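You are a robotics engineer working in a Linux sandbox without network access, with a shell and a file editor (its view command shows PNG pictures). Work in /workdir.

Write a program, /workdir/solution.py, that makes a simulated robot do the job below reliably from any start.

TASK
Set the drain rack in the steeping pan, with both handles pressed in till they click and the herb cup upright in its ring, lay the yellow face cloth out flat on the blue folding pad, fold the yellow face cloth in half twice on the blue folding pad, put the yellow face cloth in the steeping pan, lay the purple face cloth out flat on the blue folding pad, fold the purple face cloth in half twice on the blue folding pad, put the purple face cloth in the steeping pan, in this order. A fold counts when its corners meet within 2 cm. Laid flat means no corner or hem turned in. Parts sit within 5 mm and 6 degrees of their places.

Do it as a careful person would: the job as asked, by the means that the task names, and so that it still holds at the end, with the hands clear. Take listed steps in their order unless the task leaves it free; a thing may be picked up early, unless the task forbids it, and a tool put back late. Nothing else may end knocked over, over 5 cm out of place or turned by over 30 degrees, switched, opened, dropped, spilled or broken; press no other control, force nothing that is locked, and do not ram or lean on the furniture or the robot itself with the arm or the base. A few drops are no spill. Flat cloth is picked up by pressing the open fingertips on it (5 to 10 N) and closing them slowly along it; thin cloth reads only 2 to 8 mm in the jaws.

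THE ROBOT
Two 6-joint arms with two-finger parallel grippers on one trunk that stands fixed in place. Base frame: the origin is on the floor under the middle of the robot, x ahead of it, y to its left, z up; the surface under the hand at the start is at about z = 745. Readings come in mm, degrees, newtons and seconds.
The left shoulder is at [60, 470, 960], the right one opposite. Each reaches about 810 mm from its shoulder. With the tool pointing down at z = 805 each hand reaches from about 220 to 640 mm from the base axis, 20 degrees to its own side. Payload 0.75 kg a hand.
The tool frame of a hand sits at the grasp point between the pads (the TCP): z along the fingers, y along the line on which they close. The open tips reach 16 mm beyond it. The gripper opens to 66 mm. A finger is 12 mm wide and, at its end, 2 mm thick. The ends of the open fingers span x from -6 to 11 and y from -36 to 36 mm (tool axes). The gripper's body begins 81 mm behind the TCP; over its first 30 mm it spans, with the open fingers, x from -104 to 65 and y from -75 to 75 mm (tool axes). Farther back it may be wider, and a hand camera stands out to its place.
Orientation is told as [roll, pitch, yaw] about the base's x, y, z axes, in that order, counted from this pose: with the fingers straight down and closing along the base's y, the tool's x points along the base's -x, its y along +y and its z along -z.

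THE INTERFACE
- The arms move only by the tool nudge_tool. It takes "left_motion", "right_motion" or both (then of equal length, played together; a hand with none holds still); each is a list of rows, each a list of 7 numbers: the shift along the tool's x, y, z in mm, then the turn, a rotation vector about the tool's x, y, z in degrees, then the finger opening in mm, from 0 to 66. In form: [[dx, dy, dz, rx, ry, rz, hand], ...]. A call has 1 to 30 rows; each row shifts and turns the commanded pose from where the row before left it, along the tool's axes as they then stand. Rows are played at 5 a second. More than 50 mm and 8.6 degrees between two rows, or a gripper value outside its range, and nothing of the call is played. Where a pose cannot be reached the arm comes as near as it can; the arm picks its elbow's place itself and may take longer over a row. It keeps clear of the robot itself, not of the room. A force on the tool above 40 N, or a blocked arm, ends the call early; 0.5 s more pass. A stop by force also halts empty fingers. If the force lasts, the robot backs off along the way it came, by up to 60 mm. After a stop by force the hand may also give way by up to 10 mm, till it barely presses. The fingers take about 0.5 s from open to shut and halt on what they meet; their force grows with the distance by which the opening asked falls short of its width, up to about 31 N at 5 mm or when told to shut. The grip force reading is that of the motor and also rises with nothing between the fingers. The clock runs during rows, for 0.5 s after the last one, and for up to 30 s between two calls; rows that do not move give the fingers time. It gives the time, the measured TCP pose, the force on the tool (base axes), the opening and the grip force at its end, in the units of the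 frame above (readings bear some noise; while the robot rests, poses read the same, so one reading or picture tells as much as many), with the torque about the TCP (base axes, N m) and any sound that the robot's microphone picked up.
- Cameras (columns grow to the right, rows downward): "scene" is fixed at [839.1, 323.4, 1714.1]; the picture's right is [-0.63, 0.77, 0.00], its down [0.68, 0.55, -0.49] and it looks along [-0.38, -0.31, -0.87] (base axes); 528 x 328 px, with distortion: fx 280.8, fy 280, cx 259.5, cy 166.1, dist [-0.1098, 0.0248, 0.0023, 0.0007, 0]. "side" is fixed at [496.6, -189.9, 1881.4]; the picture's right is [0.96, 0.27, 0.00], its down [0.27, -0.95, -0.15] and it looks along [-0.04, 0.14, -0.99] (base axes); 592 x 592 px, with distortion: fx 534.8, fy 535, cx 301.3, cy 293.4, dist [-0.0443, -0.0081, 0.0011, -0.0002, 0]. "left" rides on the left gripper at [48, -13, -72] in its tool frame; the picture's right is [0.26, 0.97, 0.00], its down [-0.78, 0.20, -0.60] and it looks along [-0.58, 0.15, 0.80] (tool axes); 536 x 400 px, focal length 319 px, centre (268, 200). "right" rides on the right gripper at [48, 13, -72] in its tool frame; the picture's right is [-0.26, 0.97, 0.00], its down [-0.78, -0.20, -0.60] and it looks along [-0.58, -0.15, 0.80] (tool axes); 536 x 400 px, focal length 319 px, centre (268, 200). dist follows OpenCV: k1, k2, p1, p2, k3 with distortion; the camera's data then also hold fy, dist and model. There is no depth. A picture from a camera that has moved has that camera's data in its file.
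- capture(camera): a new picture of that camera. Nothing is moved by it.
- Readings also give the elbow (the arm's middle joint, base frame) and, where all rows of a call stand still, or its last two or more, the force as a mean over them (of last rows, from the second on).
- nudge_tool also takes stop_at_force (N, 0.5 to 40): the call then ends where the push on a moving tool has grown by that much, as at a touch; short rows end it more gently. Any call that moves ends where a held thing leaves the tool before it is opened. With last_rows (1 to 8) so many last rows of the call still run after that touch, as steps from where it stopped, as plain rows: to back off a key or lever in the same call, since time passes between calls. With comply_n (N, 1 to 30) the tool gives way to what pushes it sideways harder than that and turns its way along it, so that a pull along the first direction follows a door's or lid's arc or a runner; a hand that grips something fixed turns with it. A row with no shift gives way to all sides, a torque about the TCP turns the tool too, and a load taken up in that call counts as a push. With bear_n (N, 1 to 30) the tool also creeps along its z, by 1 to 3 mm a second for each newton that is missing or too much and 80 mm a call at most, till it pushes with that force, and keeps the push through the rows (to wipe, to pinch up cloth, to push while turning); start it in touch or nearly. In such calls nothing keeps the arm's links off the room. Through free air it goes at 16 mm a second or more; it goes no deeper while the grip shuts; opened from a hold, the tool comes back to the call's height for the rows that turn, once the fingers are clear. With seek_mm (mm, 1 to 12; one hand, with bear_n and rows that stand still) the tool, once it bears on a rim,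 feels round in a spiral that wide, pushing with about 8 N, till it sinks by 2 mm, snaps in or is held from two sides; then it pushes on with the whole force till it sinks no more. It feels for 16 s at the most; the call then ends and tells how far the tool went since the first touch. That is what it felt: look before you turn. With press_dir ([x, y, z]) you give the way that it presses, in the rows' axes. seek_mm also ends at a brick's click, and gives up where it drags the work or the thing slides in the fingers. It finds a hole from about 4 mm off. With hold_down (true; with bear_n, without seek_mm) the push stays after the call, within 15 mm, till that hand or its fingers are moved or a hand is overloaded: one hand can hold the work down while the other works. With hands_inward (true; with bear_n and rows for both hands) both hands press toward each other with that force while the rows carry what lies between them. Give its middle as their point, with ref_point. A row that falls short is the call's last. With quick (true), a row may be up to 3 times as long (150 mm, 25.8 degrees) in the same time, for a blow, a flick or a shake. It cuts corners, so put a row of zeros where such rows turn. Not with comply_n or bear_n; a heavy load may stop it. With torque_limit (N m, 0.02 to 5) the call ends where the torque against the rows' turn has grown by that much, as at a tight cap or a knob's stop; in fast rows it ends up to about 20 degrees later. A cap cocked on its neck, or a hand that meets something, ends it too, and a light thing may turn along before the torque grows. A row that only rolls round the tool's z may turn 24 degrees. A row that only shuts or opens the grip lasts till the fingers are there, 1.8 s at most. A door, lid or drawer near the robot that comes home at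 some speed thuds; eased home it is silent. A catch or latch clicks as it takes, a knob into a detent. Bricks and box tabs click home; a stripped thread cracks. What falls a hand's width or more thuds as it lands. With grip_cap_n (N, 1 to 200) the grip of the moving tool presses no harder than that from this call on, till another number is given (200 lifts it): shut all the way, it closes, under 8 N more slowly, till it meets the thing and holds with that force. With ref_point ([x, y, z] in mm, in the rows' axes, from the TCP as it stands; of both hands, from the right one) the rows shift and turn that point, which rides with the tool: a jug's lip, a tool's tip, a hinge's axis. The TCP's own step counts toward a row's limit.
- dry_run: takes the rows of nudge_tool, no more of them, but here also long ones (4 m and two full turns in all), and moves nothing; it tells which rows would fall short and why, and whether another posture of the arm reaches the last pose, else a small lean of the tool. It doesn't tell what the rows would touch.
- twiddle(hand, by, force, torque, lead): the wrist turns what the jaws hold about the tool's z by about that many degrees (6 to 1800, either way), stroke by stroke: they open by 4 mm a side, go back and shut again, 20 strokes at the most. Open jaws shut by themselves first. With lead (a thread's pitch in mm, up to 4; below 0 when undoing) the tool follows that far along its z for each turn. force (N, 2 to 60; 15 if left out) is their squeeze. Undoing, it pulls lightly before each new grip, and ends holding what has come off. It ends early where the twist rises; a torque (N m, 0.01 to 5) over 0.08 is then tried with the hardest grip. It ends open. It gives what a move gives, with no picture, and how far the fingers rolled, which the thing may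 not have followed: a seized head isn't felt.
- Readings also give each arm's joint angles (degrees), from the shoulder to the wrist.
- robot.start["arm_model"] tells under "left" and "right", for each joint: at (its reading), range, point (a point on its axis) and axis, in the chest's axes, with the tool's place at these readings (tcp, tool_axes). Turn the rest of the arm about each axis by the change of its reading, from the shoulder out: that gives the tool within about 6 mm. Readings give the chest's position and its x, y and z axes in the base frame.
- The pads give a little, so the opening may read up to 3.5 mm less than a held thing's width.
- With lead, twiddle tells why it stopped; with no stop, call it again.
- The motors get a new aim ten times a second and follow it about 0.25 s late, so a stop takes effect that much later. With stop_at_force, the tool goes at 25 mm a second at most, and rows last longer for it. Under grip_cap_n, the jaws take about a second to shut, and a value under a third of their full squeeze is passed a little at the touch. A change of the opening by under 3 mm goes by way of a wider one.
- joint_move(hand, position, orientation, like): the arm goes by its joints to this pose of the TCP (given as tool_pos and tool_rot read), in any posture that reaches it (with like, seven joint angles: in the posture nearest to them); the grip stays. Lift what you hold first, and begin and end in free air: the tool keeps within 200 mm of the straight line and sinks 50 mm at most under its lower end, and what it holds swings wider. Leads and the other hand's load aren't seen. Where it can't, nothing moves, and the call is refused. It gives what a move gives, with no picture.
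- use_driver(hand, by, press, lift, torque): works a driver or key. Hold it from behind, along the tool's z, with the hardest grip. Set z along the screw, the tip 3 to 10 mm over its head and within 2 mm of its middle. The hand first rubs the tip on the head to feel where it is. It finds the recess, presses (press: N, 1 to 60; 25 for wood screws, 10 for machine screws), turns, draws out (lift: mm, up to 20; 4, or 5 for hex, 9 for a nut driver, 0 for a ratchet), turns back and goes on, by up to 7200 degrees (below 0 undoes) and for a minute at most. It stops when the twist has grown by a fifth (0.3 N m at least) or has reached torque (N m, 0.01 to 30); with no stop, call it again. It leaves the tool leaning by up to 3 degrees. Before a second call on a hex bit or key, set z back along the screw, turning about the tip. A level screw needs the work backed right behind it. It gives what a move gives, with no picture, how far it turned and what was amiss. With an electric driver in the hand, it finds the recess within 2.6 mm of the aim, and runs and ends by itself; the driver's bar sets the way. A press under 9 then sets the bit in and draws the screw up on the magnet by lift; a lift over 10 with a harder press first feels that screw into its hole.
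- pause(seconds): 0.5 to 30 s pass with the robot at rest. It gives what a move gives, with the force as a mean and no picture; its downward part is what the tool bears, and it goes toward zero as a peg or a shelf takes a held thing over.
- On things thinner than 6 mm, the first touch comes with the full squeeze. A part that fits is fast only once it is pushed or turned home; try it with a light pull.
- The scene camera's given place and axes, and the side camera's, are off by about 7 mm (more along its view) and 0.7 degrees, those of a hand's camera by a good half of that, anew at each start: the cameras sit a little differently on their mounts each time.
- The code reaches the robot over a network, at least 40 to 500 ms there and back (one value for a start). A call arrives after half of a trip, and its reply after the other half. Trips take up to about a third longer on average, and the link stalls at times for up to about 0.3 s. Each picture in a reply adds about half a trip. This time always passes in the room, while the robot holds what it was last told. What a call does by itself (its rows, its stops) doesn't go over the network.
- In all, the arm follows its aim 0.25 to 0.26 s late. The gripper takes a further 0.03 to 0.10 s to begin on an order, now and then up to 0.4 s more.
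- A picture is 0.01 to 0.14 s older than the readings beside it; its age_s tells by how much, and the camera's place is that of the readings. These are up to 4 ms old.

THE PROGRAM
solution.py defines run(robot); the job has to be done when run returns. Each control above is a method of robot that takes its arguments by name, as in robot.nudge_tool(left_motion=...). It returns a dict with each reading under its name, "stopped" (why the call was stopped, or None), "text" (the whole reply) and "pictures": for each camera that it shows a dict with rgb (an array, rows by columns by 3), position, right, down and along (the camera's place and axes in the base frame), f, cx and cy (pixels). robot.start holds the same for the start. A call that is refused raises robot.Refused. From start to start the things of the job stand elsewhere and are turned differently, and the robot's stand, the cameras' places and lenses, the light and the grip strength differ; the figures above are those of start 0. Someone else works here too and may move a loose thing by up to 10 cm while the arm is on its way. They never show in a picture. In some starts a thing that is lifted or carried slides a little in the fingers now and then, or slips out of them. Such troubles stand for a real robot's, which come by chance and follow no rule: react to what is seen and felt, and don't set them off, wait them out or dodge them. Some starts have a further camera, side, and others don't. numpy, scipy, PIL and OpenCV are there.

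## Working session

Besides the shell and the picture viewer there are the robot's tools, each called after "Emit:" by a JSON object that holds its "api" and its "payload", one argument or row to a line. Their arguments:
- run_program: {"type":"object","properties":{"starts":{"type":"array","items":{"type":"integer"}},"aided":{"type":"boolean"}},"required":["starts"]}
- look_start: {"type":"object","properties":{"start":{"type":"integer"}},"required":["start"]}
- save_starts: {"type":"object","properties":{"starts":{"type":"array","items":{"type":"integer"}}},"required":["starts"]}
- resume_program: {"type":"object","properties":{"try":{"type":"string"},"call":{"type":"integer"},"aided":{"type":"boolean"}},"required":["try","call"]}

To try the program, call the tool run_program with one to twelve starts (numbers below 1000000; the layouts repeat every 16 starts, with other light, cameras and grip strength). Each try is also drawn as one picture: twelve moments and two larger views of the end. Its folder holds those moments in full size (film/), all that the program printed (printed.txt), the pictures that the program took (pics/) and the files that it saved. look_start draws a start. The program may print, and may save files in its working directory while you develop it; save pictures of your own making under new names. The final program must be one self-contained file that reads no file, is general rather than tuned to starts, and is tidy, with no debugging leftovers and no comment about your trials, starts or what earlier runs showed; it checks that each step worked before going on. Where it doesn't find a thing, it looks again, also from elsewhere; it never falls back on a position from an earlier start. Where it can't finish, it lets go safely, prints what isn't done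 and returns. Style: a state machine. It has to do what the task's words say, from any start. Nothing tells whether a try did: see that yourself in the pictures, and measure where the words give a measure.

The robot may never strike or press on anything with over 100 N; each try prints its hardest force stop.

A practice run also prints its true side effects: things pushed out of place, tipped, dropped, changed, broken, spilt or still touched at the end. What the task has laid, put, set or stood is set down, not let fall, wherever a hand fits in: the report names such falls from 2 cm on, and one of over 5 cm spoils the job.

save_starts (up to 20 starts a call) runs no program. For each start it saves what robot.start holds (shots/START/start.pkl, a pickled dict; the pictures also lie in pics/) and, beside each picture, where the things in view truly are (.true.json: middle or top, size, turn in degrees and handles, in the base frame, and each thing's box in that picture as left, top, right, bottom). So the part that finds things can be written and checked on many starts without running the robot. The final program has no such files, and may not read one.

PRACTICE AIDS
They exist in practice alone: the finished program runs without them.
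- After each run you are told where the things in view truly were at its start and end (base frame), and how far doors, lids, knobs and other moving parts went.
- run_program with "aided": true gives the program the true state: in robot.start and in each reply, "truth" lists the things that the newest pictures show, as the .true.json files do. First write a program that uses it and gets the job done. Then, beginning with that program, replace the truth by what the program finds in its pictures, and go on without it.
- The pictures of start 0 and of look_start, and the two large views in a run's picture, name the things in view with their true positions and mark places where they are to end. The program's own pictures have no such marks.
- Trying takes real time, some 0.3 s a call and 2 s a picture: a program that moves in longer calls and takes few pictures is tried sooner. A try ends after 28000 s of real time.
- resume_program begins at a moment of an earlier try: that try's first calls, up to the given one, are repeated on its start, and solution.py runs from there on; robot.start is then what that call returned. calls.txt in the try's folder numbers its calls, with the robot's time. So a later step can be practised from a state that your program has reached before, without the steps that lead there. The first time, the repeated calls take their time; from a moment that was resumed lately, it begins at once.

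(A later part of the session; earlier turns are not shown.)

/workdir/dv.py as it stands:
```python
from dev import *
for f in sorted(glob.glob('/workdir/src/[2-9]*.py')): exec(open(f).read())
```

```bash
cd /workdir; cat src/10_base.py src/20_kin.py src/25_body.py
```

```text
import copy
import itertools
import math

import cv2
import numpy as np
from scipy import ndimage
from scipy.optimize import least_squares
from scipy.spatial.transform import Rotation

UP = np.array([0.0, 0.0, 1.0])
FINGERS_DOWN = np.diag([-1.0, 1.0, -1.0])


# ---------------------------------------------------------------- geometry

def vec(*values):
    return np.array(values, float)


def norm(v):
    return float(np.linalg.norm(v))


def unit(v):
    v = np.asarray(v, float)
    return v / max(norm(v), 1e-9)


def level(point, z):
    return vec(point[0], point[1], z)


def heading(degrees):
    return vec(math.cos(math.radians(degrees)), math.sin(math.radians(degrees)), 0.0)


def bearing(v):
    return math.degrees(math.atan2(v[1], v[0]))


def wrap(degrees, period=360.0):
    return (degrees + period / 2) % period - period / 2


def turn(rotvec_degrees):
    return cv2.Rodrigues(np.radians(np.asarray(rotvec_degrees, float)))[0]


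def rotvec(matrix):
    return Rotation.from_matrix(matrix).as_rotvec(degrees=True)


class Pose:
    """A rigid placement: position p in mm, and axes in the columns of R."""

    def __init__(self, p, R):
        self.p = np.array(p, float)
        self.R = np.array(R, float)

    def __matmul__(self, other):
        return Pose(self.p + self.R @ other.p, self.R @ other.R)

    def inverse(self):
        return Pose(-self.R.T @ self.p, self.R.T)

    def apply(self, points):
        return np.asarray(points, float) @ self.R.T + self.p

    def shifted(self, shift):
        return Pose(self.p + shift, self.R)

    def toward(self, other, share):
        return Pose(self.p + share * (other.p - self.p), turn(share * rotvec(other.R @ self.R.T)) @ self.R)


WORLD = Pose(np.zeros(3), np.eye(3))


def tilted(azimuth, lean):
    """Tool axes with the fingers leant from straight down toward an azimuth, closing level across it."""
    return turn(UP * azimuth) @ turn([0, -lean, 0]) @ FINGERS_DOWN


def angle_about(axis, a, b):
    return math.degrees(math.atan2(np.cross(a, b) @ axis, a @ b))


class Picture:
    """An image with its lens and the pose of its camera (x right, y down, z along)."""

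    def __init__(self, data):
        self.rgb = np.ascontiguousarray(data["rgb"], np.uint8)
        axes = np.column_stack([data["right"], data["down"], data["along"]])
        self.pose = Pose(data["position"], Rotation.from_matrix(axes).as_matrix())
        self.K = np.array([[data["f"], 0, data["cx"] - 0.5], [0, data.get("fy", data["f"]), data["cy"] - 0.5], [0, 0, 1]])
        self.dist = np.array(data.get("dist", np.zeros(5)), float)

    def project(self, points, pose=None):
        pose = pose or self.pose
        q = (np.asarray(points, float) - pose.p) @ pose.R
        xy = q[..., :2] / np.maximum(q[..., 2:], 1.0)
        if self.dist.any():
            k1, k2, p1, p2, k3 = self.dist
            x, y = xy[..., 0], xy[..., 1]
            r2 = np.minimum(x * x + y * y, 2.0)
            gain = 1 + r2 * (k1 + r2 * (k2 + r2 * k3))
            xy = np.stack([x * gain + 2 * p1 * x * y + p2 * (r2 + 2 * x * x),
                           y * gain + p1 * (r2 + 2 * y * y) + 2 * p2 * x * y], -1)
        return xy * np.diag(self.K)[:2] + self.K[:2, 2]

    def rays(self, pixels):
        pixels = np.asarray(pixels, float)
        xy = cv2.undistortPoints(pixels.reshape(-1, 1, 2), self.K, self.dist).reshape(pixels.shape)
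        return np.concatenate([xy, np.ones(pixels.shape[:-1] + (1,))], -1) @ self.pose.R.T

    def at_height(self, pixels, z):
        rays = self.rays(pixels)
        return self.pose.p + rays * ((z - self.pose.p[2]) / np.minimum(rays[..., 2], -1e-3))[..., None]


# ---------------------------------------------------------------- the arm's build

UPPER_ARM, FOREARM, HAND_LENGTH = 305.9, 300.0, 199.7


def arm_frames(shoulder, tool):
    """A point on each of the six joints and its axis, with the elbow up."""
    wrist = tool.p - HAND_LENGTH * tool.R[:, 2]
    span = min(norm(wrist - shoulder), UPPER_ARM + FOREARM - 0.1)
    out = unit(wrist - shoulder)
    side = unit(np.cross(UP, out))
    along = (UPPER_ARM ** 2 - FOREARM ** 2 + span ** 2) / (2 * span)
    elbow = shoulder + along * out + math.sqrt(max(UPPER_ARM ** 2 - along ** 2, 0)) * np.cross(out, side)
    forearm = unit(wrist - elbow)
    pitch = unit(np.cross(forearm, tool.R[:, 2]))
    return (np.array([shoulder, shoulder, elbow, wrist, wrist, wrist]),
            np.array([UP, side, side, forearm, pitch, tool.R[:, 2]]))


def swung(shoulder, tool, degrees):
    """The tool's pose after each joint has turned by so many degrees."""
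    points, axes = arm_frames(shoulder, tool)
    p, R = tool.p, tool.R
    for point, axis, angle in zip(points[::-1], axes[::-1], degrees[::-1]):
        step = turn(axis * angle)
        p, R = point + step @ (p - point), step @ R
    return Pose(p, R)


def joint_steps(shoulder, tool, goal):
    """The joints' turns, in degrees, that lead from a tool pose to one nearby."""
    points, axes = arm_frames(shoulder, tool)
    jacobian = np.vstack([np.cross(axes, tool.p - points).T / HAND_LENGTH, axes.T])
    gap = np.concatenate([np.degrees(goal.p - tool.p) / HAND_LENGTH, rotvec(goal.R @ tool.R.T)])
    return np.linalg.solve(jacobian.T @ jacobian + 1e-4 * np.eye(6), jacobian.T @ gap)


# An arm's errors: six joint zeros, the foot's shift and tilt, two link lengths, the camera's shift and turn.
ERROR_SPREAD = vec(1, 0.5, 0.6, 2.5, 2, 2, 4, 4, 2.5, 0.4, 0.4, 1, 1, 3, 3, 4, 0.25, 0.25, 0.25)


def true_tool(shoulder, reading, errors):
    """Where the tool truly is when the motors give this reading."""
    points, axes = arm_frames(shoulder, reading)
    tool = swung(shoulder, reading, errors[:6])
    tilt = turn([errors[9], errors[10], 0])
    longer = errors[11] * unit(points[2] - shoulder) + errors[12] * axes[3]
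    return Pose(shoulder + errors[6:9] + tilt @ (tool.p + longer - shoulder), tilt @ tool.R)


def true_mount(mount, errors):
    return mount @ Pose(errors[13:16], turn(errors[16:19]))


# ---------------------------------------------------------------- moving

OPEN = 66.0
FINGER_TIP = vec(7.7, 33.4, 17.0)
TIP_MIDDLE = vec(3.5, 0.0, 16.5)
FRICTION = vec(0.18, 1.15, 0.62, 0.2, 0.33, 0.28)
LONGEST = 582.0


class Hand:
    """One arm: what it reads, what it was told, and where it truly is."""

    def __init__(self, side, start):
        self.side = side
        self.sign = 1 if side == "left" else -1
        self.shoulder = vec(*start["arm_model"][side]["point"][1]) + start["chest position"]
        self.errors = np.zeros(len(ERROR_SPREAD))
        self.friction = FRICTION.copy()
        self.droop = vec(0, -0.25, -0.1, 0, 0.05, 0)
        self.way = np.zeros(6)
        self.take(start)
        self.command = self.reading
        self.mount = self.reading.inverse() @ Picture(start["pictures"][side]).pose
        self.asked = min(self.opening, OPEN)
        self.goal = self.pose

    def take(self, reply):
        angles = Rotation.from_euler("xyz", reply[self.side + "_tool_rot"], degrees=True)
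        self.reading = Pose(reply[self.side + "_tool_pos"], angles.as_matrix() @ FINGERS_DOWN)
        self.opening = float(reply[self.side + "_opening"])
        self.force = vec(*reply.get(self.side + "_mean force", reply[self.side + "_ft_force"]))

    @property
    def pose(self):
        return true_tool(self.shoulder, self.reading, self.errors)

    def reading_for(self, pose):
        reading = pose
        for _ in range(4):
            found = true_tool(self.shoulder, reading, self.errors)
            reading = Pose(reading.p + pose.p - found.p, pose.R @ found.R.T @ reading.R)
        return reading

    def stretch(self, pose):
        """How far the wrist would be from the shoulder."""
        return norm(pose.p - HAND_LENGTH * pose.R[:, 2] - self.shoulder)

    def margin(self, pose):
        """How far a pose lies inside what the arm does with ease, in mm or degrees; below zero it lies outside."""
        points, axes = arm_frames(self.shoulder, pose)
        bend = angle_about(axes[4], axes[3], axes[5])
        return min(LONGEST - self.stretch(pose), norm((points[3] - self.shoulder)[:2]) - 150, bend - 20, 118 - bend,
                   120 - abs(angle_about(axes[3], axes[1], axes[4])), 160 - abs(angle_about(axes[5], axes[4], pose.R[:, 1])))

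    def balls(self, pose=None):
        """Rows of centre and radius that together enclose the arm."""
        pose = pose or self.pose
        shoulder, _, elbow, wrist = arm_frames(self.shoulder, pose)[0][:4]
        links = np.vstack([np.linspace(shoulder, elbow, 8), np.linspace(elbow, wrist, 8), np.linspace(wrist, pose.p, 7)[:4]])
        half = self.opening / 2
        gripper = np.array([(2, side * (half + flare), z, radius) for side in (-1, 1)
                            for flare, z, radius in ((1, 11, 9), (7, 0, 12), (12, -15, 17), (17, -35, 24), (10, -65, 36))]
                           + [(48, 0, -72, 36), (-70, 0, -96, 42), (0, 45, -96, 42), (0, -45, -96, 42)])
        return np.vstack([np.column_stack([links, np.full(len(links), 52.0)]),
                          np.column_stack([pose.apply(gripper[:, :3]), gripper[:, 3]])])

    @property
    def tips(self):
        return self.pose.apply(TIP_MIDDLE)

    def within_reach(self, pose):
        """The pose, drawn level toward the shoulder as far as the arm is too short for it."""
        wrist = pose.p - HAND_LENGTH * pose.R[:, 2] - self.shoulder
        excess = norm(wrist[:2]) - math.sqrt(max((LONGEST + 3) ** 2 - wrist[2] ** 2, 0))
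        return pose.shifted(-max(excess, 0) * unit(wrist * (1, 1, 0)))

    def between(self, a, b, count):
        """Poses from one to another; the tool swings about the upright the way that its wrist can go."""
        facings = [bearing(np.cross(pose.R[:, 1], UP)) for pose in (a, b)]
        outward = [bearing(pose.p - self.shoulder) for pose in (a, b)]
        swing = wrap(facings[1] - outward[1]) - wrap(facings[0] - outward[0]) + wrap(outward[1] - outward[0])
        unswung = Pose(b.p, turn(-UP * swing) @ b.R)
        poses = [(a.toward(unswung, share), share) for share in np.linspace(0, 1, count + 1)[1:]]
        return [Pose(pose.p, turn(UP * swing * share) @ pose.R) for pose, share in poses]

    def row_to(self, command, opening):
        step = self.command.inverse() @ command
        shift, spin = step.p, rotvec(step.R)
        shift, spin = shift * min(1, 49.5 / max(norm(shift), 1)), spin * min(1, 8.5 / max(norm(spin), 1))
        self.command = self.command @ Pose(shift, turn(spin))
        self.asked = float(np.clip(opening, 0, OPEN))
        return [*map(float, shift), *map(float, spin), self.asked]

    def commands(self, poses, ease):
        """Commands that lead each joint by its friction, and at last let it rest where it is wanted."""
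        result, before = [], self.reading
        for pose in poses:
            wanted = self.reading_for(pose)
            steps = joint_steps(self.shoulder, before, wanted)
            if np.abs(steps).max() > 0.02 or not result:
                self.way = np.clip(steps / 0.08, -1, 1)
            result.append(swung(self.shoulder, wanted, self.droop + self.friction * self.way))
            before = wanted
        self.goal = poses[-1]
        return result + ([result[-1], swung(self.shoulder, before, self.droop)] if ease else [])

    def learn(self):
        """After a free move, correct each joint's lead by what it fell short."""
        short = np.clip(joint_steps(self.shoulder, self.reading, self.reading_for(self.goal)), -1, 1)
        self.droop = np.clip(self.droop + 0.4 * short, -2.5, 2.5)
        self.friction = np.clip(self.friction + 0.3 * short * self.way, 0.3 * FRICTION, 2 * FRICTION)

    def aim(self, point, lean, toward=0.0, twist=0.0):
        """Tool axes at a point: leant away from the shoulder, that lean swung by toward, the tool turned by twist."""
        outward = bearing(point - self.shoulder)
        return turn(heading(outward + toward + 90) * -lean) @ turn(UP * (outward + twist)) @ FINGERS_DOWN

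    def viewpoint(self, point, distance, lean=0.0, toward=0.0, twist=0.0):
        """A pose from which the camera sees a point between the fingertips, leant more if the arm is too short."""
        sight = unit(TIP_MIDDLE - self.mount.p)
        while True:
            R = self.aim(point, lean, toward, twist)
            pose = Pose(point - R @ (self.mount.p + sight * distance), R)
            if self.stretch(pose) < LONGEST - 10 or lean > 60:
                return pose
            lean, toward = lean + 2, toward * 0.95


class Body:
    """Both arms and the cameras."""

    def __init__(self, robot):
        self.robot = robot
        self.left, self.right = Hand("left", robot.start), Hand("right", robot.start)
        self.hands = (self.left, self.right)
        self.fixed = [name for name in ("scene", "side") if name in robot.start["pictures"]]
        self.heard = ""

    def gap(self, poses):
        """The room left between the arms when they take these poses."""
        a, b = (hand.balls(poses.get(hand)) for hand in self.hands)
        return float((np.linalg.norm(a[:, None, :3] - b[:, :3], axis=2) - a[:, 3:] - b[:, 3]).min())

    def other(self, hand):
        return self.right if hand is self.left else self.left

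    def play(self, rows, **options):
        """Play rows for each hand named; tells why they were stopped, if they were."""
        for first in range(0, len(next(iter(rows.values()))), 30):
            motions = {hand.side + "_motion": part[first:first + 30] for hand, part in rows.items()}
            reply = self.robot.nudge_tool(**motions, **options)
            self.heard += reply["text"]
            for hand in self.hands:
                hand.take(reply)
                if hand.side + " hand out of reach" in reply["text"]:
                    hand.command = swung(hand.shoulder, hand.reading, hand.droop + 0.5 * hand.friction * hand.way)
                    hand.goal = hand.pose
            if reply["stopped"]:
                for hand in rows:
                    hand.command, hand.goal = hand.reading, hand.pose
                return reply["stopped"]
        return None

    def travel(self, ways, speed=170.0, spin=30.0, opening=None, ease=True, free=True, **options):
        """Lead each hand through its poses; the hands keep in step."""
        starts = {hand: hand.pose for hand in ways}
        tracks = {hand: [] for hand in ways}
        for leg in range(max(map(len, ways.values()))):
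            ends = {hand: way[min(leg, len(way) - 1)] for hand, way in ways.items()}
            seconds = 0.2
            for hand in ways:
                first = hand.between(starts[hand], ends[hand], 4)[0]
                seconds = max(seconds, 4 * norm(first.p - starts[hand].p) / speed,
                              4 * norm(rotvec(first.R @ starts[hand].R.T)) / spin)
            for hand in ways:
                tracks[hand] += map(hand.within_reach, hand.between(starts[hand], ends[hand], math.ceil(5 * seconds)))
            starts = ends
        rows = {hand: [hand.row_to(command, hand.asked if opening is None else opening)
                       for command in hand.commands(track, ease)] for hand, track in tracks.items()}
        stopped = self.play(rows, **options)
        if ease and free and not stopped:
            for hand in ways:
                hand.learn()
        return stopped

    def go(self, hand, *poses, **options):
        return self.travel({hand: poses}, **options)

    def settle(self, goals, within=1.0, tries=3):
        """Repeat the last bit of a free move until the hands are where they should be."""
        for _ in range(tries):
            off = {hand: [pose] for hand, pose in goals.items() if norm((hand.pose.p - pose.p) * (1, 1, 0.3)) > within}
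            if not off:
                break
            self.travel(off)

    def reset(self, hand, pose):
        """Go to a pose in free air by the joints, which also tells the command exactly."""
        command = hand.reading_for(pose)
        angles = Rotation.from_matrix(command.R @ FINGERS_DOWN).as_euler("xyz", degrees=True)
        reply = self.robot.joint_move(hand=hand.side, position=command.p.tolist(), orientation=angles.tolist())
        for each in self.hands:
            each.take(reply)
        hand.command, hand.goal = (hand.reading, hand.pose) if reply["stopped"] else (command, pose)

    def grip(self, hands, opening, seconds=0.2, **options):
        count = max(1, round(5 * seconds))
        return self.play({hand: [hand.row_to(hand.command, width) for width in np.linspace(hand.asked, opening, count + 1)[1:]]
                          for hand in hands}, **options)

    def look(self, source):
        """A new picture from a hand or a fixed camera, placed in the true frame."""
        if isinstance(source, str):
            picture = Picture(self.robot.capture(camera=source)["pictures"][source])
            picture.tool = None
        else:
            picture = Picture(self.robot.capture(camera=source.side)["pictures"][source.side])
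            source.reading = picture.reading = picture.pose @ source.mount.inverse()
            picture.tool, picture.opening = source.pose, source.opening
            picture.pose = picture.tool @ true_mount(source.mount, source.errors)
        picture.balls = np.vstack([hand.balls() for hand in self.hands if hand is not source])
        return picture
```

```bash
cd /workdir; cat src/70_cloth_vision.py src/35_colour.py exp/ch.py exp/c4.py exp/hook.py; cat cl; ./cl 021 14 | tail -60
```

```text
# ---------------------------------------------------------------- seeing a cloth

TOP_VIEW = Chart(vec(530, 0), vec(340, 720), 2.0)
CLOTH_Z = PAD_Z + 2
SIDE = 277.0


def robot_mask(picture):
    """The pixels that the robot's arms and fingers may cover."""
    mask = np.zeros(picture.rgb.shape[:2], np.uint8) if picture.tool is None else finger_mask(picture).astype(np.uint8)
    for *centre, radius in picture.balls:
        ray = centre - picture.pose.p
        if ray @ picture.pose.R[:, 2] > radius:
            across = Rotation.align_vectors([unit(ray)], [UP])[0].apply(circle(np.zeros(3), radius, 12))
            cv2.fillConvexPoly(mask, np.clip(picture.project(centre + across), -3000, 3000).astype(np.int32), 1)
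    return mask > 0


def colour_field(picture, colour):
    """Above zero where a pixel has the colour, and NaN where the robot hides what is there."""
    field = likeness(cv2.GaussianBlur(picture.rgb, (0, 0), 0.7), colour)
    return np.where(robot_mask(picture) & (field < 0.3), np.nan, field)


def enclosed(points):
    return cv2.contourArea(np.array(points)[:, :2].astype(np.float32))


class Corner:
    """A bend of an outline: where its edges meet, which way it points, and how like a cloth's own corner it is."""

    def __init__(self, rim, index):
        arms = [rim[(index + way * np.arange(3, 21)) % len(rim)] for way in (1, -1)]
        middles = [arm.mean(0) for arm in arms]
        ways = [unit(arm[-7:].mean(0) - arm[:7].mean(0)) for arm in arms]
        meeting = middles[0] + ways[0] * np.linalg.lstsq(np.transpose(ways), middles[1] - middles[0], rcond=1e-3)[0][0]
        bow = max(np.abs(np.cross(arm - middle, way)).max() for arm, middle, way in zip(arms, middles, ways))
        self.index = index
        self.angle = abs(angle_about(UP, *ways))
        self.outward = -unit(ways[0] + ways[1])
        self.bluntness = np.linalg.norm(rim - meeting, axis=1).min()
        self.point = meeting if self.bluntness < 6 else rim[index]
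        self.neatness = math.exp(-((self.angle - 90) / 22) ** 2 - (self.bluntness / 10) ** 2 - (bow / 5) ** 2)


class Patch:
    """The part of the worktop that has a colour in all pictures that show it."""

    def __init__(self, pictures, colour, z=CLOTH_Z):
        points = TOP_VIEW.points(z)
        field = np.fmin.reduce([sample(colour_field(picture, colour), picture.project(points)) for picture in pictures])
        mask = opened(np.nan_to_num(field, nan=-1) > 0, 1)
        mask = ndimage.binary_fill_holes(largest(cv2.morphologyEx(mask.astype(np.uint8), cv2.MORPH_CLOSE, disc(2))))
        self.cells = points[mask]
        self.area = len(self.cells) * TOP_VIEW.step ** 2
        self.unseen = points[mask & ndimage.binary_dilation(np.isnan(field) & ~mask, iterations=2)]
        self.inside = TOP_VIEW.step * (ndimage.distance_transform_edt(mask) - ndimage.distance_transform_edt(~mask))
        self.found = self.area > 2500
        if self.found:
            self.middle = self.cells.mean(0)
            self.rim = self.trace(mask, z)
            self.corners = [Corner(self.rim, index) for index in self.bends()]

    @staticmethod
    def trace(mask, z):
        """The outline, anticlockwise and in steps of 2 mm."""
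        cells = max(cv2.findContours(mask.astype(np.uint8), cv2.RETR_EXTERNAL, cv2.CHAIN_APPROX_NONE)[0], key=len)[::-1, 0]
        xy = ndimage.gaussian_filter1d(TOP_VIEW.place(cells), 1, axis=0, mode="wrap")
        run = np.cumsum(np.linalg.norm(xy - np.roll(xy, 1, 0), axis=1))
        steps = np.arange(0, run[-1], 2.0)
        return np.column_stack([*(np.interp(steps, run, part, period=run[-1]) for part in xy.T), np.full(len(steps), z)])

    def bends(self):
        ahead, back = (np.roll(self.rim, shift, 0) - self.rim for shift in (-13, 13))
        angles = np.degrees(np.arctan2(np.cross(ahead, back)[:, 2], (ahead * back).sum(1))) % 360
        return np.flatnonzero((angles == ndimage.minimum_filter1d(angles, 27, mode="wrap")) & (angles < 150))

    def depth(self, points):
        """How far points lie inside the outline."""
        return np.nan_to_num(sample(self.inside, TOP_VIEW.cell(points)), nan=-99)

    def stray(self, a, b):
        """How far the outline strays from the straight line between two corners, by the way round that strays less."""
        away = np.abs(np.cross(np.roll(self.rim, -a.index, 0) - a.point, unit(b.point - a.point))[:, 2])
        return min(part.max() for part in np.split(away, [(b.index - a.index) % len(away)]))

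    def quad(self):
        """The four corners that span the most of it, anticlockwise from the near right one; None if it has fewer."""
        four = max(itertools.combinations(self.corners, 4), key=lambda four: enclosed([c.point for c in four]), default=None)
        if four is None:
            return None
        first = int(np.argmin([corner.point[0] + corner.point[1] for corner in four]))
        return four[first:] + four[:first]

    def lies_flat(self):
        """True if the outline is a whole square with four sharp corners."""
        quad = self.quad()
        if quad is None or min(corner.neatness for corner in quad) < 0.45:
            return False
        points = np.array([corner.point for corner in quad])
        sides = np.linalg.norm(points - np.roll(points, 1, 0), axis=1)
        return sides.min() > max(0.95 * sides.max(), 0.88 * SIDE) and self.area > 0.95 * np.mean(np.sort(sides)[1:]) ** 2


def hanging_length(picture, colour, top):
    """How far a cloth hangs down from the point where it is held."""
    rows, columns = np.nonzero(opened(np.nan_to_num(colour_field(picture, colour), nan=-1) > 0.2, 2))
    if len(rows) < 50:
        return 0.0
    rays = picture.rays(np.column_stack([columns, rows]))
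    points = picture.pose.p + rays * ((rays[:, :2] @ (top - picture.pose.p)[:2]) / (rays[:, :2] ** 2).sum(1))[:, None]
    near = np.linalg.norm((points - top)[:, :2], axis=1) < 130
    return float(top[2] - points[near, 2].min(initial=top[2]))


def find_pad(pictures):
    """The pose of the blue pad, or None unless its outline shows whole."""
    patch = Patch(pictures, "blue", PAD_Z)
    if patch.area < 30000:
        return None
    centre, size, angle = cv2.minAreaRect(patch.rim[:, :2].astype(np.float32))
    if np.abs(vec(*size) - PAD_HALF.sum()).max() > 25:
        return None
    return Pose(vec(*centre, PAD_Z), turn(UP * wrap(angle, 90)))


# ---------------------------------------------------------------- colours and top views

TABLE_Z, PAD_Z = 745.0, 749.0
PAD_HALF = vec(185.0, 190.0)


def tints(rgb):
    """Red over green and blue over green as logarithms, and the brightness."""
    rgb = np.asarray(rgb, np.float32) + 3
    return np.log(rgb[..., 0] / rgb[..., 1]), np.log(rgb[..., 2] / rgb[..., 1]), rgb.max(-1) - 3


def likeness(rgb, colour):
    """How surely each pixel has the colour: above zero for yes."""
    red, blue, bright = tints(rgb)
    if colour == "yellow":
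        margin = np.minimum((-blue - 0.98) / 0.5, (red + 0.08) / 0.2)
    elif colour == "purple":
        margin = np.minimum((blue - 0.25) / 0.25, (red - 0.12) / 0.25)
    elif colour == "blue":
        margin = np.minimum((blue - red - 0.12) / 0.25, np.minimum(-red - 0.1, blue + 0.12) / 0.12)
    else:
        margin = np.minimum((-red - 0.14) / 0.2, (-blue - 0.4) / 0.2)
    return np.clip(np.minimum(margin, (bright - 14) / 10), -1, 1)


class Chart:
    """A grid of level cells over a part of the table; rows go with y and columns with x."""

    def __init__(self, centre, half, step):
        self.step = step
        self.origin = np.asarray(centre[:2], float) - half
        size = (2 * np.ones(2) * half / step).astype(int) + 1
        self.xy = self.origin + step * np.dstack(np.meshgrid(np.arange(size[0]), np.arange(size[1])))

    def points(self, z):
        return np.dstack([self.xy, np.full(self.xy.shape[:2], z)])

    def view(self, picture, z):
        return sample(picture.rgb, picture.project(self.points(z)))

    def cell(self, points):
        return (np.asarray(points)[..., :2] - self.origin) / self.step

    def place(self, cells):
        return self.origin + self.step * np.asarray(cells, float)


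WORKTOP = Chart(vec(545, 0), vec(325, 700), 4.0)


def largest(mask):
    count, labels, stats, _ = cv2.connectedComponentsWithStats(mask.astype(np.uint8))
    return labels == 1 + np.argmax(stats[1:, 4]) if count > 1 else np.zeros(mask.shape, bool)


def disc(radius):
    return cv2.getStructuringElement(cv2.MORPH_ELLIPSE, (2 * int(radius) + 1,) * 2)


def opened(mask, radius):
    return cv2.morphologyEx(mask.astype(np.uint8), cv2.MORPH_OPEN, disc(radius)) > 0


def rough_pad(picture):
    """The middle of the blue patch on the worktop, or None."""
    blue = opened(likeness(np.nan_to_num(WORKTOP.view(picture, PAD_Z)), "blue") > 0.2, 2)
    blue &= WORKTOP.xy[..., 0] > 265
    patch = largest(cv2.dilate(blue.astype(np.uint8), disc(12))) & blue
    if patch.sum() * WORKTOP.step ** 2 < 15000:
        return None
    xy = WORKTOP.xy[patch]
    return np.append(np.percentile(xy, [1, 99], axis=0).mean(0), PAD_Z)
import traceback
traced(Laundry,'hang','spread','fold_once','fold_twice','stow','recover')
K={'yellow':0,'purple':1}
_pinch=Laundry.pinch
def pinch2(self,*plans):
    b=self.body; self.pressed={}
    try: _pinch(self,*plans)
    finally:
        for p in plans:
            h=p.hand
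            if h in self.pressed: 
                say('  P',h.side[0],*(('corner',p.corner.point[:2].astype(int),int(p.corner.angle),'rel',int(wrap(p.azimuth+90-bearing(p.corner.outward),180)),'tab',int(p.tab)) if isinstance(p,Pinch) else ('scoop',)),'spot',p.spot[:2].astype(int),'az',int(p.azimuth),'span',int(p.span),'lean',p.lean,'off',self.pressed[h][0],'F',self.pressed[h][1].round(),'shut',self.shut_at[h]-p.spot,'jaw',h.opening)
        if b.tag in('fold_once','fold_twice','stow'): b.look(plans[0].hand,'pinched'); tsay(b,K[self.colour],None,'pinched')
Laundry.pinch=pinch2
_lg=Laundry.let_go
def lg2(self,hands,*a):
    b=self.body
    if b.tag in('fold_once','fold_twice','stow','spread'):
        for h in hands: say('  E',h.side[0],h.tips,'err',h.pose.p-h.goal.p,'F',h.force.round(),'comb',int(norm(hands[h])),h.opening)
        if b.tag!='spread': b.look(h,b.tag+' end'); tsay(b,K[self.colour],None,'held')
    _lg(self,hands,*a)
Laundry.let_go=lg2
def spread_of(c):
    D=np.linalg.norm(c[:,None,:2]-c[None,:,:2],axis=2); return int(D.max())
def insp(W,tag):
    b=W.body; b.tag=tag; p=W.inspect(); b.tag=''; q=p.quad()
    say(f'I [{b.robot.n}]',tag,'area',int(100*p.area/SIDE**2),'flat',p.lies_flat(),'unseen',len(p.unseen),q and [c.point[:2].astype(int).tolist() for c in q],q and [int(10*c.neatness) for c in q]); c=tsay(b,K[W.colour])
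    if tag=='fold2' and c is not None: say('  SPREAD',spread_of(c))
    return p
def attempt(W,f,*a):
    try: f(*a); return True
    except Setback as e: W.recover(); return False
def stowed(W,A=None):
    b=W.body; h=b.right; b.tag='stowed'; b.go(h,h.viewpoint(W.rack.p,330,-15),speed=200,spin=36,opening=OPEN); b.look(h); c=tsay(b,K[W.colour],None,'stowed'); b.tag=''; say('  SPREAD',spread_of(c))
    b.home[K[W.colour]]=np.array(tcloth(b,K[W.colour])['centre'])
def bench(robot,run,colour='yellow'):
    b=resumed(robot,run); b.tag=''
    for h in b.hands: b.reset(h,h.pose)
    b.look('side'); T=b.robot.truth; g=lambda n:[t for t in T+b.robot.start['truth'] if t['name']==n][0]
    pad=Pose(g('blue folding pad')['top'],np.eye(3)); r=g('drain rack'); rack=Pose(level(r['centre'],PAD_Z),turn(UP*r['yaw']))
    posts=[(*rack.apply(s+SEATED_TOP),14) for s in SOCKETS]+[(*level(g('herb cup')['centre'],817),18)]+[(*p,5) for p in rack.apply(rectangle(RIM_INNER+4,RIM_Z-PAD_Z,8)[0])]
    return b,Laundry(b,pad,colour,rack,posts)
def variant():
    import fcntl
    with open('/workdir/tmp/queue','r+') as f:
        fcntl.flock(f,fcntl.LOCK_EX); L=f.read().split('\n'); f.seek(0); f.truncate(); f.write('\n'.join(L[1:]))
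    say('ASSEMBLED 0'); say('== cloth yellow',L[0],time.strftime('%H:%M:%S')); return eval('dict('+L[0]+')')
def do_cloth(b,pad,A,colour,below):
    n=start_no(); W=Laundry(b,pad,colour,A.rack,A.posts()); k=K[colour]
    W.aside=(-8,-12,-5)[(n+k)%3]; W.stretch=(18,24)[(n//3+k)%2]; say('== cloth',colour,'aside',W.aside,'stretch',W.stretch)
    for k in range(14):
        p=insp(W,'open')
        if p.lies_flat() and W.on_pad(-3): break
        attempt(W,W.work_open)
    else: say('NOT FLAT'); return False
    say('FLAT after',k)
    for f,tag,a in((W.fold_once,'fold1',()),(W.fold_twice,'fold2',()),(W.stow,None,(below,))):
        for k in range(2):
            if attempt(W,f,*a): break
            insp(W,'again')
        if tag: insp(W,tag)
    stowed(W)
    return True
def run(robot):
    try:
        b,A=quiet_assembly(robot); b.tag=''
        rough=rough_pad(b.look('scene'))
        b.travel({h:[h.viewpoint(rough,520,12)] for h in b.hands},speed=220,spin=38,opening=OPEN)
        pad=find_pad([b.look(h) for h in b.hands]); say('pad',pad and pad.p); pad=pad or Pose(rough,np.eye(3))
        if do_cloth(b,pad,A,'yellow',0): do_cloth(b,pad,A,'purple',22)
    except Exception: say(traceback.format_exc()[-700:])

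import pickle, time, json, os, sys
_LOG=open('dev.log','w',buffering=1)
def say(*a):
    print(*[np.round(x,1).tolist() if isinstance(x,(np.ndarray,float,np.floating)) else x for x in a],file=_LOG)
class Spy:
    def __init__(self,robot):
        self._r=robot; self.start=robot.start; self.Refused=robot.Refused; self.n=0; self.last=robot.start; self.t0=time.time()
    def __getattr__(self,name):
        def f(**kw):
            r=getattr(self._r,name)(**kw); self.n+=1
            if 'clock' in r: self.last=r
            self.truth=r.get('truth',getattr(self,'truth',None))
            extra=[l for l in r['text'].split('\n') if l!=r.get('stopped') and not l.startswith(('left_','right_','chest','clock','right joints','left joints','taken','stops so far'))]
            if extra or r.get('stopped'): say('   #',self.n,name,r.get('clock'),r.get('stopped'),extra)
            return r
        return f
_look=Body.look; _np=[0]
def _look2(self,source,tag=''):
    p=_look(self,source); _np[0]+=1; p.n=self.robot.n
    os.makedirs('P',exist_ok=True)
    d=dict(rgb=cv2.imencode('.png',p.rgb)[1],p=p.pose.p,R=p.pose.R,K=p.K,dist=p.dist,cam=source if isinstance(source,str) else source.side,tag=tag or getattr(self,'tag',''),truth=self.robot.truth,balls=p.balls,
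           hands={h.side:dict(p=h.pose.p,R=h.pose.R,rp=h.reading.p,rR=h.reading.R,opening=h.opening,errors=h.errors,mp=h.mount.p,mR=h.mount.R) for h in self.hands},clock=self.robot.last['clock'],real=time.time()-self.robot.t0)
    pickle.dump(d,open('P/%04d.pkl'%self.robot.n,'wb'))
    return p
Body.look=_look2
def things(b,name): return [t for t in (b.robot.truth or b.robot.start['truth']) if t['name']==name]
def show(b,h,tag=''):
    say(f'[{b.robot.n}] t={b.robot.last["clock"]} real={time.time()-b.robot.t0:.0f}',tag,h.side,'pos',h.pose.p,'err',h.pose.p-h.goal.p,'F',h.force,'open',h.opening,'ff',b.robot.last[h.side+'_finger_force'])
def full_calib(b):
    for h in b.hands: b.reset(h,parked(h))
    rack=Pose(rough_pad(b.look('scene')),np.eye(3)); S=[]
    for h in (b.right,b.left):
        s,rack=gather_sights(b,h,rack); S+=s; b.go(h,parked(h),speed=200,spin=36)
    t=time.time(); ok=calibrate(b.hands,S); rack=S[-1][1].pose@S[-1][2]; say('calib',ok,len(S),time.time()-t,rack.p,rotvec(rack.R))
    rel=np.array([[ring_relief(p,p.pose@r),ring_relief(p,p.pose@r@HALF_TURN)] for _,p,r in S]); say((rel*100).round().T)
    for h in b.hands: say(h.errors)
    b.sights=S
    return rack if np.nanmedian(rel[:,0])>np.nanmedian(rel[:,1]) else rack@HALF_TURN
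def cloth(b,k):
    return sorted(things(b,'face cloth'),key=lambda t:t['centre'][0])[k]
def tip_pose(point,R): return Pose(point-R@TIP_MIDDLE,R)
def brief(b,names=('drain rack','lifting handle','herb cup','steeping pan')):
    say('   T',' | '.join(f"{t['name'][:6]} {[int(x) for x in t['centre']]} y{t['yaw']:.0f} t{t['tilt']}" for t in (b.robot.truth or []) if t['name'] in names))
def traced(cls,*names):
    for n in names:
        def mk(f,n):
            def g(self,*a,**k):
                b=getattr(self,'body',self); old=getattr(b,'tag',''); b.tag=n; say(f'> {n} [{b.robot.n}] t={b.robot.last["clock"]} real={time.time()-b.robot.t0:.0f}')
                try: return f(self,*a,**k)
                except Setback as e: say('SETBACK',n,e); raise
                finally: b.tag=old
            return g
        setattr(cls,n,mk(getattr(cls,n),n))
def logged(name,fmt=lambda r:r):
    f=globals()[name]
    def g(*a,**k):
        r=f(*a,**k); x=fmt(r); say('   ',name,*(x if isinstance(x,tuple) else (x,))); return r
    globals()[name]=g
def assemble(b,rack):
    A=Assembly(b,rack)
    for _,p,r in b.sights: A.see_rack(p)
    fresh=False; bad=0
    for k in range(10):
        try:
            if not fresh: A.survey(); fresh=True; say(*A.knobs,A.cup,A.pan.p)
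            if not any(A.seated): A.fit_handle()
            elif not A.rack_in_pan(): A.set_rack(); say('rack',A.rack.p,rotvec(A.rack.R),'pan',A.pan.p,rotvec(A.pan.R))
            elif not all(A.seated): A.fit_handle()
            else: A.fit_cup(); break
        except Setback as e:
            fresh=False; A.let_go(); bad+=1
            if bad>2: break
    return A
def start_no(): return int(os.getcwd().split('start')[-1])
def tcloth(b,k,cam=None):
    """truth of yellow (0) / purple (1), tracked by exclusion"""
    if cam: b.look(cam,'truth')
    T=things(b,'face cloth')
    if not hasattr(b,'home'):
        b.home=[np.array(t['centre']) for t in sorted([t for t in b.robot.start['truth'] if t['name']=='face cloth'],key=lambda t:t['centre'][0])]
    T=[t for t in T if norm(np.array(t['centre'])-b.home[1-k])>4]
    return T[0] if T else None
def tsay(b,k,cam=None,tag=''):
    t=tcloth(b,k,cam)
    if t is None: say('  C none'); return None
    c=np.array(t['own_corners'])
    say('  C',tag,c.astype(int).tolist(),'sides',np.linalg.norm(c-np.roll(c,-1,0),axis=1).astype(int).tolist(),'open',str(t['lies_open']),'top',t['top_z'])
    return c

def resumed(robot,run):
    """Body for a resumed try: calibration from the earlier run's last picture"""
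    import glob
    n=start_no(); s=pickle.load(open(f'/workdir/shots/{n}/start.pkl','rb'))
    now=robot.start; spy=Spy(robot); spy.start=dict(s,truth=pickle.load(open(sorted(glob.glob(f'/workdir/runs/{run}_start{n}/P/*.pkl'))[0],'rb'))['truth'])
    b=Body(spy); spy.last=now
    e=pickle.load(open(sorted(glob.glob(f'/workdir/runs/{run}_start{n}/P/*.pkl'))[-1],'rb'))
    r=robot.pause(seconds=0.5); spy.last=r
    for h in b.hands:
        h.errors=e['hands'][h.side]['errors']; h.take(r); h.command=h.reading; h.asked=OPEN if h.opening>20 else 0; h.goal=h.pose
    return b

def gap(b):
    A,B=b.left.balls(),b.right.balls()
    return float((np.linalg.norm(A[:,None,:3]-B[None,:,:3],axis=2)-A[:,None,3]-B[None,:,3]).min())
def quiet_assembly(robot):
    traced(Assembly,'survey','fit_handle','set_rack','fit_cup')
    f=Part.in_hand
    def g(self,P,held):
        r=f(self,P,held)
        if r is not held: d=held.inverse()@r; say('   slid',d.p,rotvec(d.R))
        return r
    Part.in_hand=g
    b=Body(Spy(robot)); rack=full_calib(b); A=assemble(b,rack); A.view(A.pan.p); brief(b)
    for h in b.hands: b.reset(h,parked(h))
    say('ASSEMBLED',b.robot.n)
    return b,A
#!/bin/bash
# cl RUN START [pattern] [width]: cloth part of the log
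sed -n '/ASSEMBLED/,$p' runs/$1_start$2/dev.log | grep -v "stops so far: [0-9]*, the hardest at [0-9]* N'\]$" | grep -E "${3:-.}" | sed -E 's/([0-9])\.[0-9]+/\1/g; s/real=[0-9]+//; s/, /,/g; s/\],\[/ /g; s/\[\[/[/g; s/\]\]/]/g; s/  +/ /g' | cut -c1-${4:-150}
 P l scoop spot [430,124] az 0 span 60 lean 12 off [2,3,1] F [3,1,17] shut [0,1,-3] jaw 7
 C pinched [368,147,763 438,130,801 451,-124,767 359,-129,752] sides [81,256,93,276] open 0 top 801
 E l [439,-96,774] err [5,1,-0] F [-6,8,0] comb 28 7
 C held [374,-103,783 438,-88,796 446,-126,764 359,-129,752] sides [67,50,87,43] open 0 top 806
I [238] fold2 area 26 flat False unseen 0 [361,-124 529,-106 500,5 356,-6] [9,6,5,8]
 C [382,-126,760 448,-157,767 451,-128,763 359,-129,752] sides [73,29,92,24] open 0 top 789
 SPREAD 93
> stow [238] t=457 
 P r scoop spot [433,-120] az 6 span 66 lean 12 off [2,-2,0] F [8,4,13] shut [-2,1,-2] jaw 11
 C pinched [371,-136,786 444,-134,788 450,-129,783 359,-129,752] sides [73,9,96,36] open 0 top 810
 E r [537,-377,779] err [1,3,0] F [-6,0,1] comb 0 11
 C held [474,-385,788 547,-392,792 553,-387,786 446,-330,761] sides [73,9,123,67] open 0 top 814
 C stowed [479,-389,761 550,-423,765 556,-393,770 447,-330,761] sides [78,31,126,67] open 0 top 796
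 SPREAD 138
== cloth purple aside -8 stretch 24
I [255] open area 35 flat False unseen 0 [557,385 677,287 742,410 645,516] [1,2,9,9]
 C [656,363,748 571,307,758 752,406,748 654,513,751] sides [102,206,145,150] open 0 top 804
> hang [255] t=492 
 P l corner [645,516] 89 rel -38 tab 48 spot [638,490] az -35 span 44 lean 16 off [0,-1,-1] F [6,1,10] shut [1,-1,-2] jaw 4
I [269] open area 49 flat False unseen 0 [467,-11 542,49 461,347 372,207] [8,0,4,0]
 C [444,152,752 470,-15,752 458,138,752 470,348,748] sides [169,153,210,197] open 0 top 795
> spread [269] t=530 
 P l corner [461,347] 77 rel -77 tab 29 spot [460,322] az -76 span 44 lean 12 off [0,0,-2] F [7,-1,19] shut [-0,-0,-2] jaw 4
 P r corner [542,49] 124 rel -18 tab 49 spot [518,64] az 47 span 44 lean 36 off [8,-3,5] F [23,22,2] shut [-1,3,5] jaw 5
 E l [379,175,760] err [5,4,0] F [-3,7,-1] comb 28 4
 E r [379,-117,759] err [5,-0,-0] F [-5,-6,-1] comb 28 3
I [283] open area 58 flat False unseen 0 [339,-133 400,-180 565,43 357,189] [0,9,9,0]
 C [567,40,755 401,-184,753 492,-47,758 357,191,772] sides [278,164,273,259] open 0 top 778
> spread [283] t=563 
 P l corner [565,43] 87 rel -1 tab 53 spot [534,38] az -80 span 44 lean 36 off [6,3,3] F [18,-12,7] shut [-4,-2,2] jaw 3
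 P r corner [400,-180] 91 rel 43 tab 48 spot [386,-156] az 50 span 44 lean 12 off [1,-1,0] F [5,0,19] shut [-3,3,-0] jaw 4
 E l [387,158,762] err [2,-2,1] F [-3,-6,-1] comb 28 3
 E r [386,-101,761] err [0,5,1] F [-1,6,-1] comb 28 4
I [294] open area 99 flat True unseen 0 [345,-91 618,-120 635,162 365,176] [9,8,5,6]
 C [367,169,764 346,-96,752 622,-125,752 635,153,754] sides [266,277,278,268] open 1 top 764
FLAT after 3
> fold_once [294] t=599 
 P l corner [635,162] 78 rel -22 tab 54 spot [608,146] az -68 span 44 lean 36 off [3,3,3] F [20,-6,5] shut [-4,-4,3] jaw 3
 P r corner [618,-120] 95 rel 21 tab 50 spot [596,-102] az 62 span 44 lean 36 off [4,-3,3] F [14,5,10] shut [1,-0,3] jaw 2
 C pinched [368,168,764 356,-102,752 601,-123,763 605,141,759] sides [270,246,264,238] open 0 top 771
 E l [443,151,764] err [2,1,1] F [-4,2,2] comb 27 3
 E r [426,-99,765] err [3,1,2] F [-4,-0,1] comb 27 2
 C held [369,168,763 356,-102,752 440,-116,774 449,148,761] sides [270,87,264,82] open 0 top 774
I [307] fold1 area 50 flat False unseen 0 [356,-96 496,-112 482,170 345,166] [9,6,4,6]
 C [349,159,766 356,-102,752 434,-129,763 437,145,764] sides [261,83,274,89] open 0 top 777
> fold_twice [307] t=626 
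 P l scoop spot [418,146] az 1 span 60 lean 12 off [2,4,1] F [7,-3,12] shut [-2,4,-4] jaw 6
 C pinched [349,162,767 356,-102,752 445,-117,764 439,150,786] sides [264,91,267,92] open 0 top 786
 E l [429,-83,775] err [4,2,0] F [-4,4,5] comb 28 5
 C held [377,-107,759 356,-102,752 434,-123,771 445,-85,789] sides [22,82,43,77] open 0 top 800
I [320] fold2 area 26 flat False unseen 0 [356,-97 517,-91 498,22 359,25] [5,4,7,9]
 C [376,-109,753 356,-102,752 440,-124,763 454,-128,770] sides [21,87,16,82] open 0 top 788
 SPREAD 101
> stow [320] t=656 
 P r scoop spot [424,-92] az 1 span 66 lean 12 off [4,-2,0] F [3,-1,14] shut [0,1,-2] jaw 19
 C pinched [370,-120,771 356,-102,752 439,-109,783 452,-115,808] sides [29,88,28,90] open 0 top 814
 E r [537,-373,802] err [1,2,1] F [-12,1,1] comb 0 19
 C held [471,-387,803 507,-347,774 548,-390,811 561,-397,837] sides [61,69,29,96] open 0 top 842
 C stowed [483,-386,761 554,-416,764 560,-387,769 449,-327,761] sides [77,30,126,68] open 0 top 790
 SPREAD 137
```

```bash
cd /workdir; ./py tmp/c.py 021_start14:open,pinched,fold1 021_start16:fold1 021_start19:fold1 021_start13:fold1; cat tmp/c.py; ./py tmp/s4.py 021
```

```text
from dv import *
import sys
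# crops around the cloth: RUN_startN[:tag,tag]
out=[]
for a in sys.argv[1:]:
    run,tags=(a.split(':')+['fold2,stowed'])[:2]
    for f in sorted(glob.glob(f'/workdir/runs/{run}/P/*.pkl')):
        d=pickle.load(open(f,'rb'))
        if d['tag'] not in tags.split(',') or d['cam'] in('side','scene'): continue
        im=cv2.imdecode(d['rgb'],1); col='yellow'
        m=largest(opened(likeness(im,col)>0.2,2)); ys,xs=np.nonzero(m)
        if len(xs)<50: continue
        cx,cy=(xs.min()+xs.max())//2,(ys.min()+ys.max())//2; r=max(np.ptp(xs),np.ptp(ys))//2+15
        c=cv2.resize(cv2.getRectSubPix(im,(2*int(r),2*int(r)),(float(cx),float(cy))),(260,260),interpolation=cv2.INTER_CUBIC)
        cv2.putText(c,f"{run[:3]}/{run.split('t')[-1]} {f[-8:-4]} {d['tag']}",(3,13),0,0.45,(255,255,255),1); out.append(c)
N=6
while len(out)%N and len(out)>N: out.append(np.zeros_like(out[0]))
cv2.imwrite('/workdir/tmp/a.png',np.vstack([np.hstack(out[i:i+N]) for i in range(0,len(out),N)])[...,::-1])
12y -8 18 flat ne(294,-58) hems 271,277 sk+5 |F1 R[17,-9] L[-2,-17] |fo [17,-9 5,-4 4,9] <22> |st [19,-17 5,-6 3,7] <28> jaws 5.0,11.8
12p -12 24 flat ne(295,-91) hems 275,277 sk+4 |F1 R[11,-14] L[2,-17] |fo [14,-9 21,-12 9,2] <24> |st [11,-9 14,-8 1,8] <20> jaws 4.0,8.4
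13y -12 18 flat ne(300,-143) hems 273,278 sk-5 |F1 R[22,-13] L[3,-27] |fo [24,-13 18,-10 8,0] <27> |st [20,-14 17,-9 6,3] <24> jaws 5.4,9.1
13p -5 24 flat ne(258,-160) hems 269,273 sk+29 |F1 R[12,-7] L[7,-9] |fo [14,-2 17,-4 5,17] <24> |st [-13,3 -14,3 -31,20] <36> jaws 3.2,8.4
14y -5 18 flat ne(344,-125) hems 270,278 sk+2 |F1 R[88,-11] L[78,-12] |fo [92,1 89,-28 23,3] <93> |st [109,-63 103,-93 32,-59] <138> jaws 7.2,11.3
14p -8 24 flat ne(346,-96) hems 265,278 sk+21 |F1 R[78,-27] L[88,-14] |fo [84,-22 98,-26 20,-7] <101> |st [6,29 -105,89 -71,30] <137> jaws 6.0,19.2
15y -8 24 flat ne(348,-134) hems 274,279 sk-6 |F1 R[74,-4] L[82,-1] |fo [63,0 79,-25 1,-12] <82> |st [100,-69 116,-96 42,-91] <150> jaws 8.4,8.1
15p -12 18 flat ne(351,-129) hems 268,279 sk-12 |F1 R[79,-5] L[67,-7] |fo [19,-2 70,-31 8,-19] <76> |st [-28,0 58,-185 2,-196] <204> jaws 7.3,8.4
16y -12 24 flat ne(334,-133) hems 270,279 sk+8 |F1 R[83,-1] L[66,0] |fo [87,1 64,-11 23,16] <87> |st [82,1 63,-14 16,5] <82> jaws 6.8,12.2
16p -5 18 flat ne(348,-122) hems 270,278 sk+2 |F1 R[62,-4] L[78,-3] |fo [54,-4 76,-1 19,15] <76> |st [12,4 64,-11 82,5] <82> jaws 7.0,11.9
17y -5 24 flat ne(299,-144) hems 268,279 sk+7 |F1 R[14,-4] L[32,-5] |fo [14,-4 29,-10 10,5] <30> |st [14,-5 30,-9 9,9] <31> jaws 4.0,8.3
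17p -8 18 flat ne(309,-160) hems 272,278 sk-13 |F1 R[41,-1] L[39,3] |fo [36,5 51,-9 7,16] <51> |st [34,-3 52,-20 10,4] <55> jaws 7.5,8.3
18y -8 18 flat ne(295,-63) hems 274,276 sk-5 |F1 R[72,-9] L[59,-12] |fo [79,-10 44,-4 16,6] <79> |st [106,-54 69,-50 37,-45] <118> jaws 3.9,8.4
18p -12 24 flat ne(297,-67) hems 272,278 sk+1 |F1 R[18,-9] L[22,-8] |fo [17,-7 14,-6 9,9] <18> |st [14,-16 10,-13 3,2] <21> jaws 3.9,10.5
19y -12 18 flat ne(293,-204) hems 272,280 sk-1 |F1 R[3,-10] L[-7,-13] |fo [5,-5 17,-36 16,-22] <39> |st [5,-8 10,-214 9,-204] <214> jaws 6.0,7.9
19p -5 24 flat ne(295,-203) hems 272,279 sk-6 |F1 R[2,-8] L[8,-9] |fo [4,-4 28,-22 23,-10] <35> |st [-12,-42 -1,-63 -13,-45] <63> jaws 4.3,6.3
20y -5 18 flat ne(293,-98) hems 274,277 sk+5 |F1 R[3,-7] L[-3,-13] |fo [3,-6 9,-4 11,10] <17> |st [3,-12 10,-10 6,6] <18> jaws 4.0,10.5
20p -8 24 flat ne(302,-89) hems 276,274 sk+15 |F1 R[33,-12] L[32,-8] |fo [32,-10 42,-15 15,2] <44> |st [13,-3 24,-9 -5,2] <31> jaws 5.1,8.7
21y -8 24 flat ne(341,-95) hems 267,277 sk+3 |F1 R[80,-10] L[78,-4] |fo [69,-9 76,-12 11,10] <76> |st [54,-12 68,-23 3,-5] <71> jaws 6.6,14.6
21p -12 18 flat ne(358,-142) hems 267,278 sk-12 |F1 R[90,0] L[51,-6] jaws 3.9
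22y -12 24 flat ne(344,-145) hems 273,277 sk+11 |F1 R[68,-9] L[75,-17] |fo [66,-9 67,-17 13,3] <69> |st [107,-89 114,-100 34,-74] <151> jaws 5.9,10.8
22p -5 18 flat ne(369,-141) hems 273,277 sk-12 |F1 R[80,-9] L[77,-3] |fo [78,-9 79,-15 21,4] <80> |st [80,-13 84,-25 29,-8] <87> jaws 6.5,12.0
23y -5 24 flat ne(342,-130) hems 271,279 sk-1 |F1 R[87,-9] L[77,-6] |fo [88,-11 84,-35 18,-20] <91> |st [122,-99 121,-125 53,-120] <173> jaws 7.8,7.9
23p -8 18 flat ne(345,-135) hems 272,279 sk+21 |F1 R[88,3] L[64,0] |fo [103,4 64,-30 21,43] <103> |st [72,-12 69,-230 17,-208] <240> jaws 10.9,7.2
```

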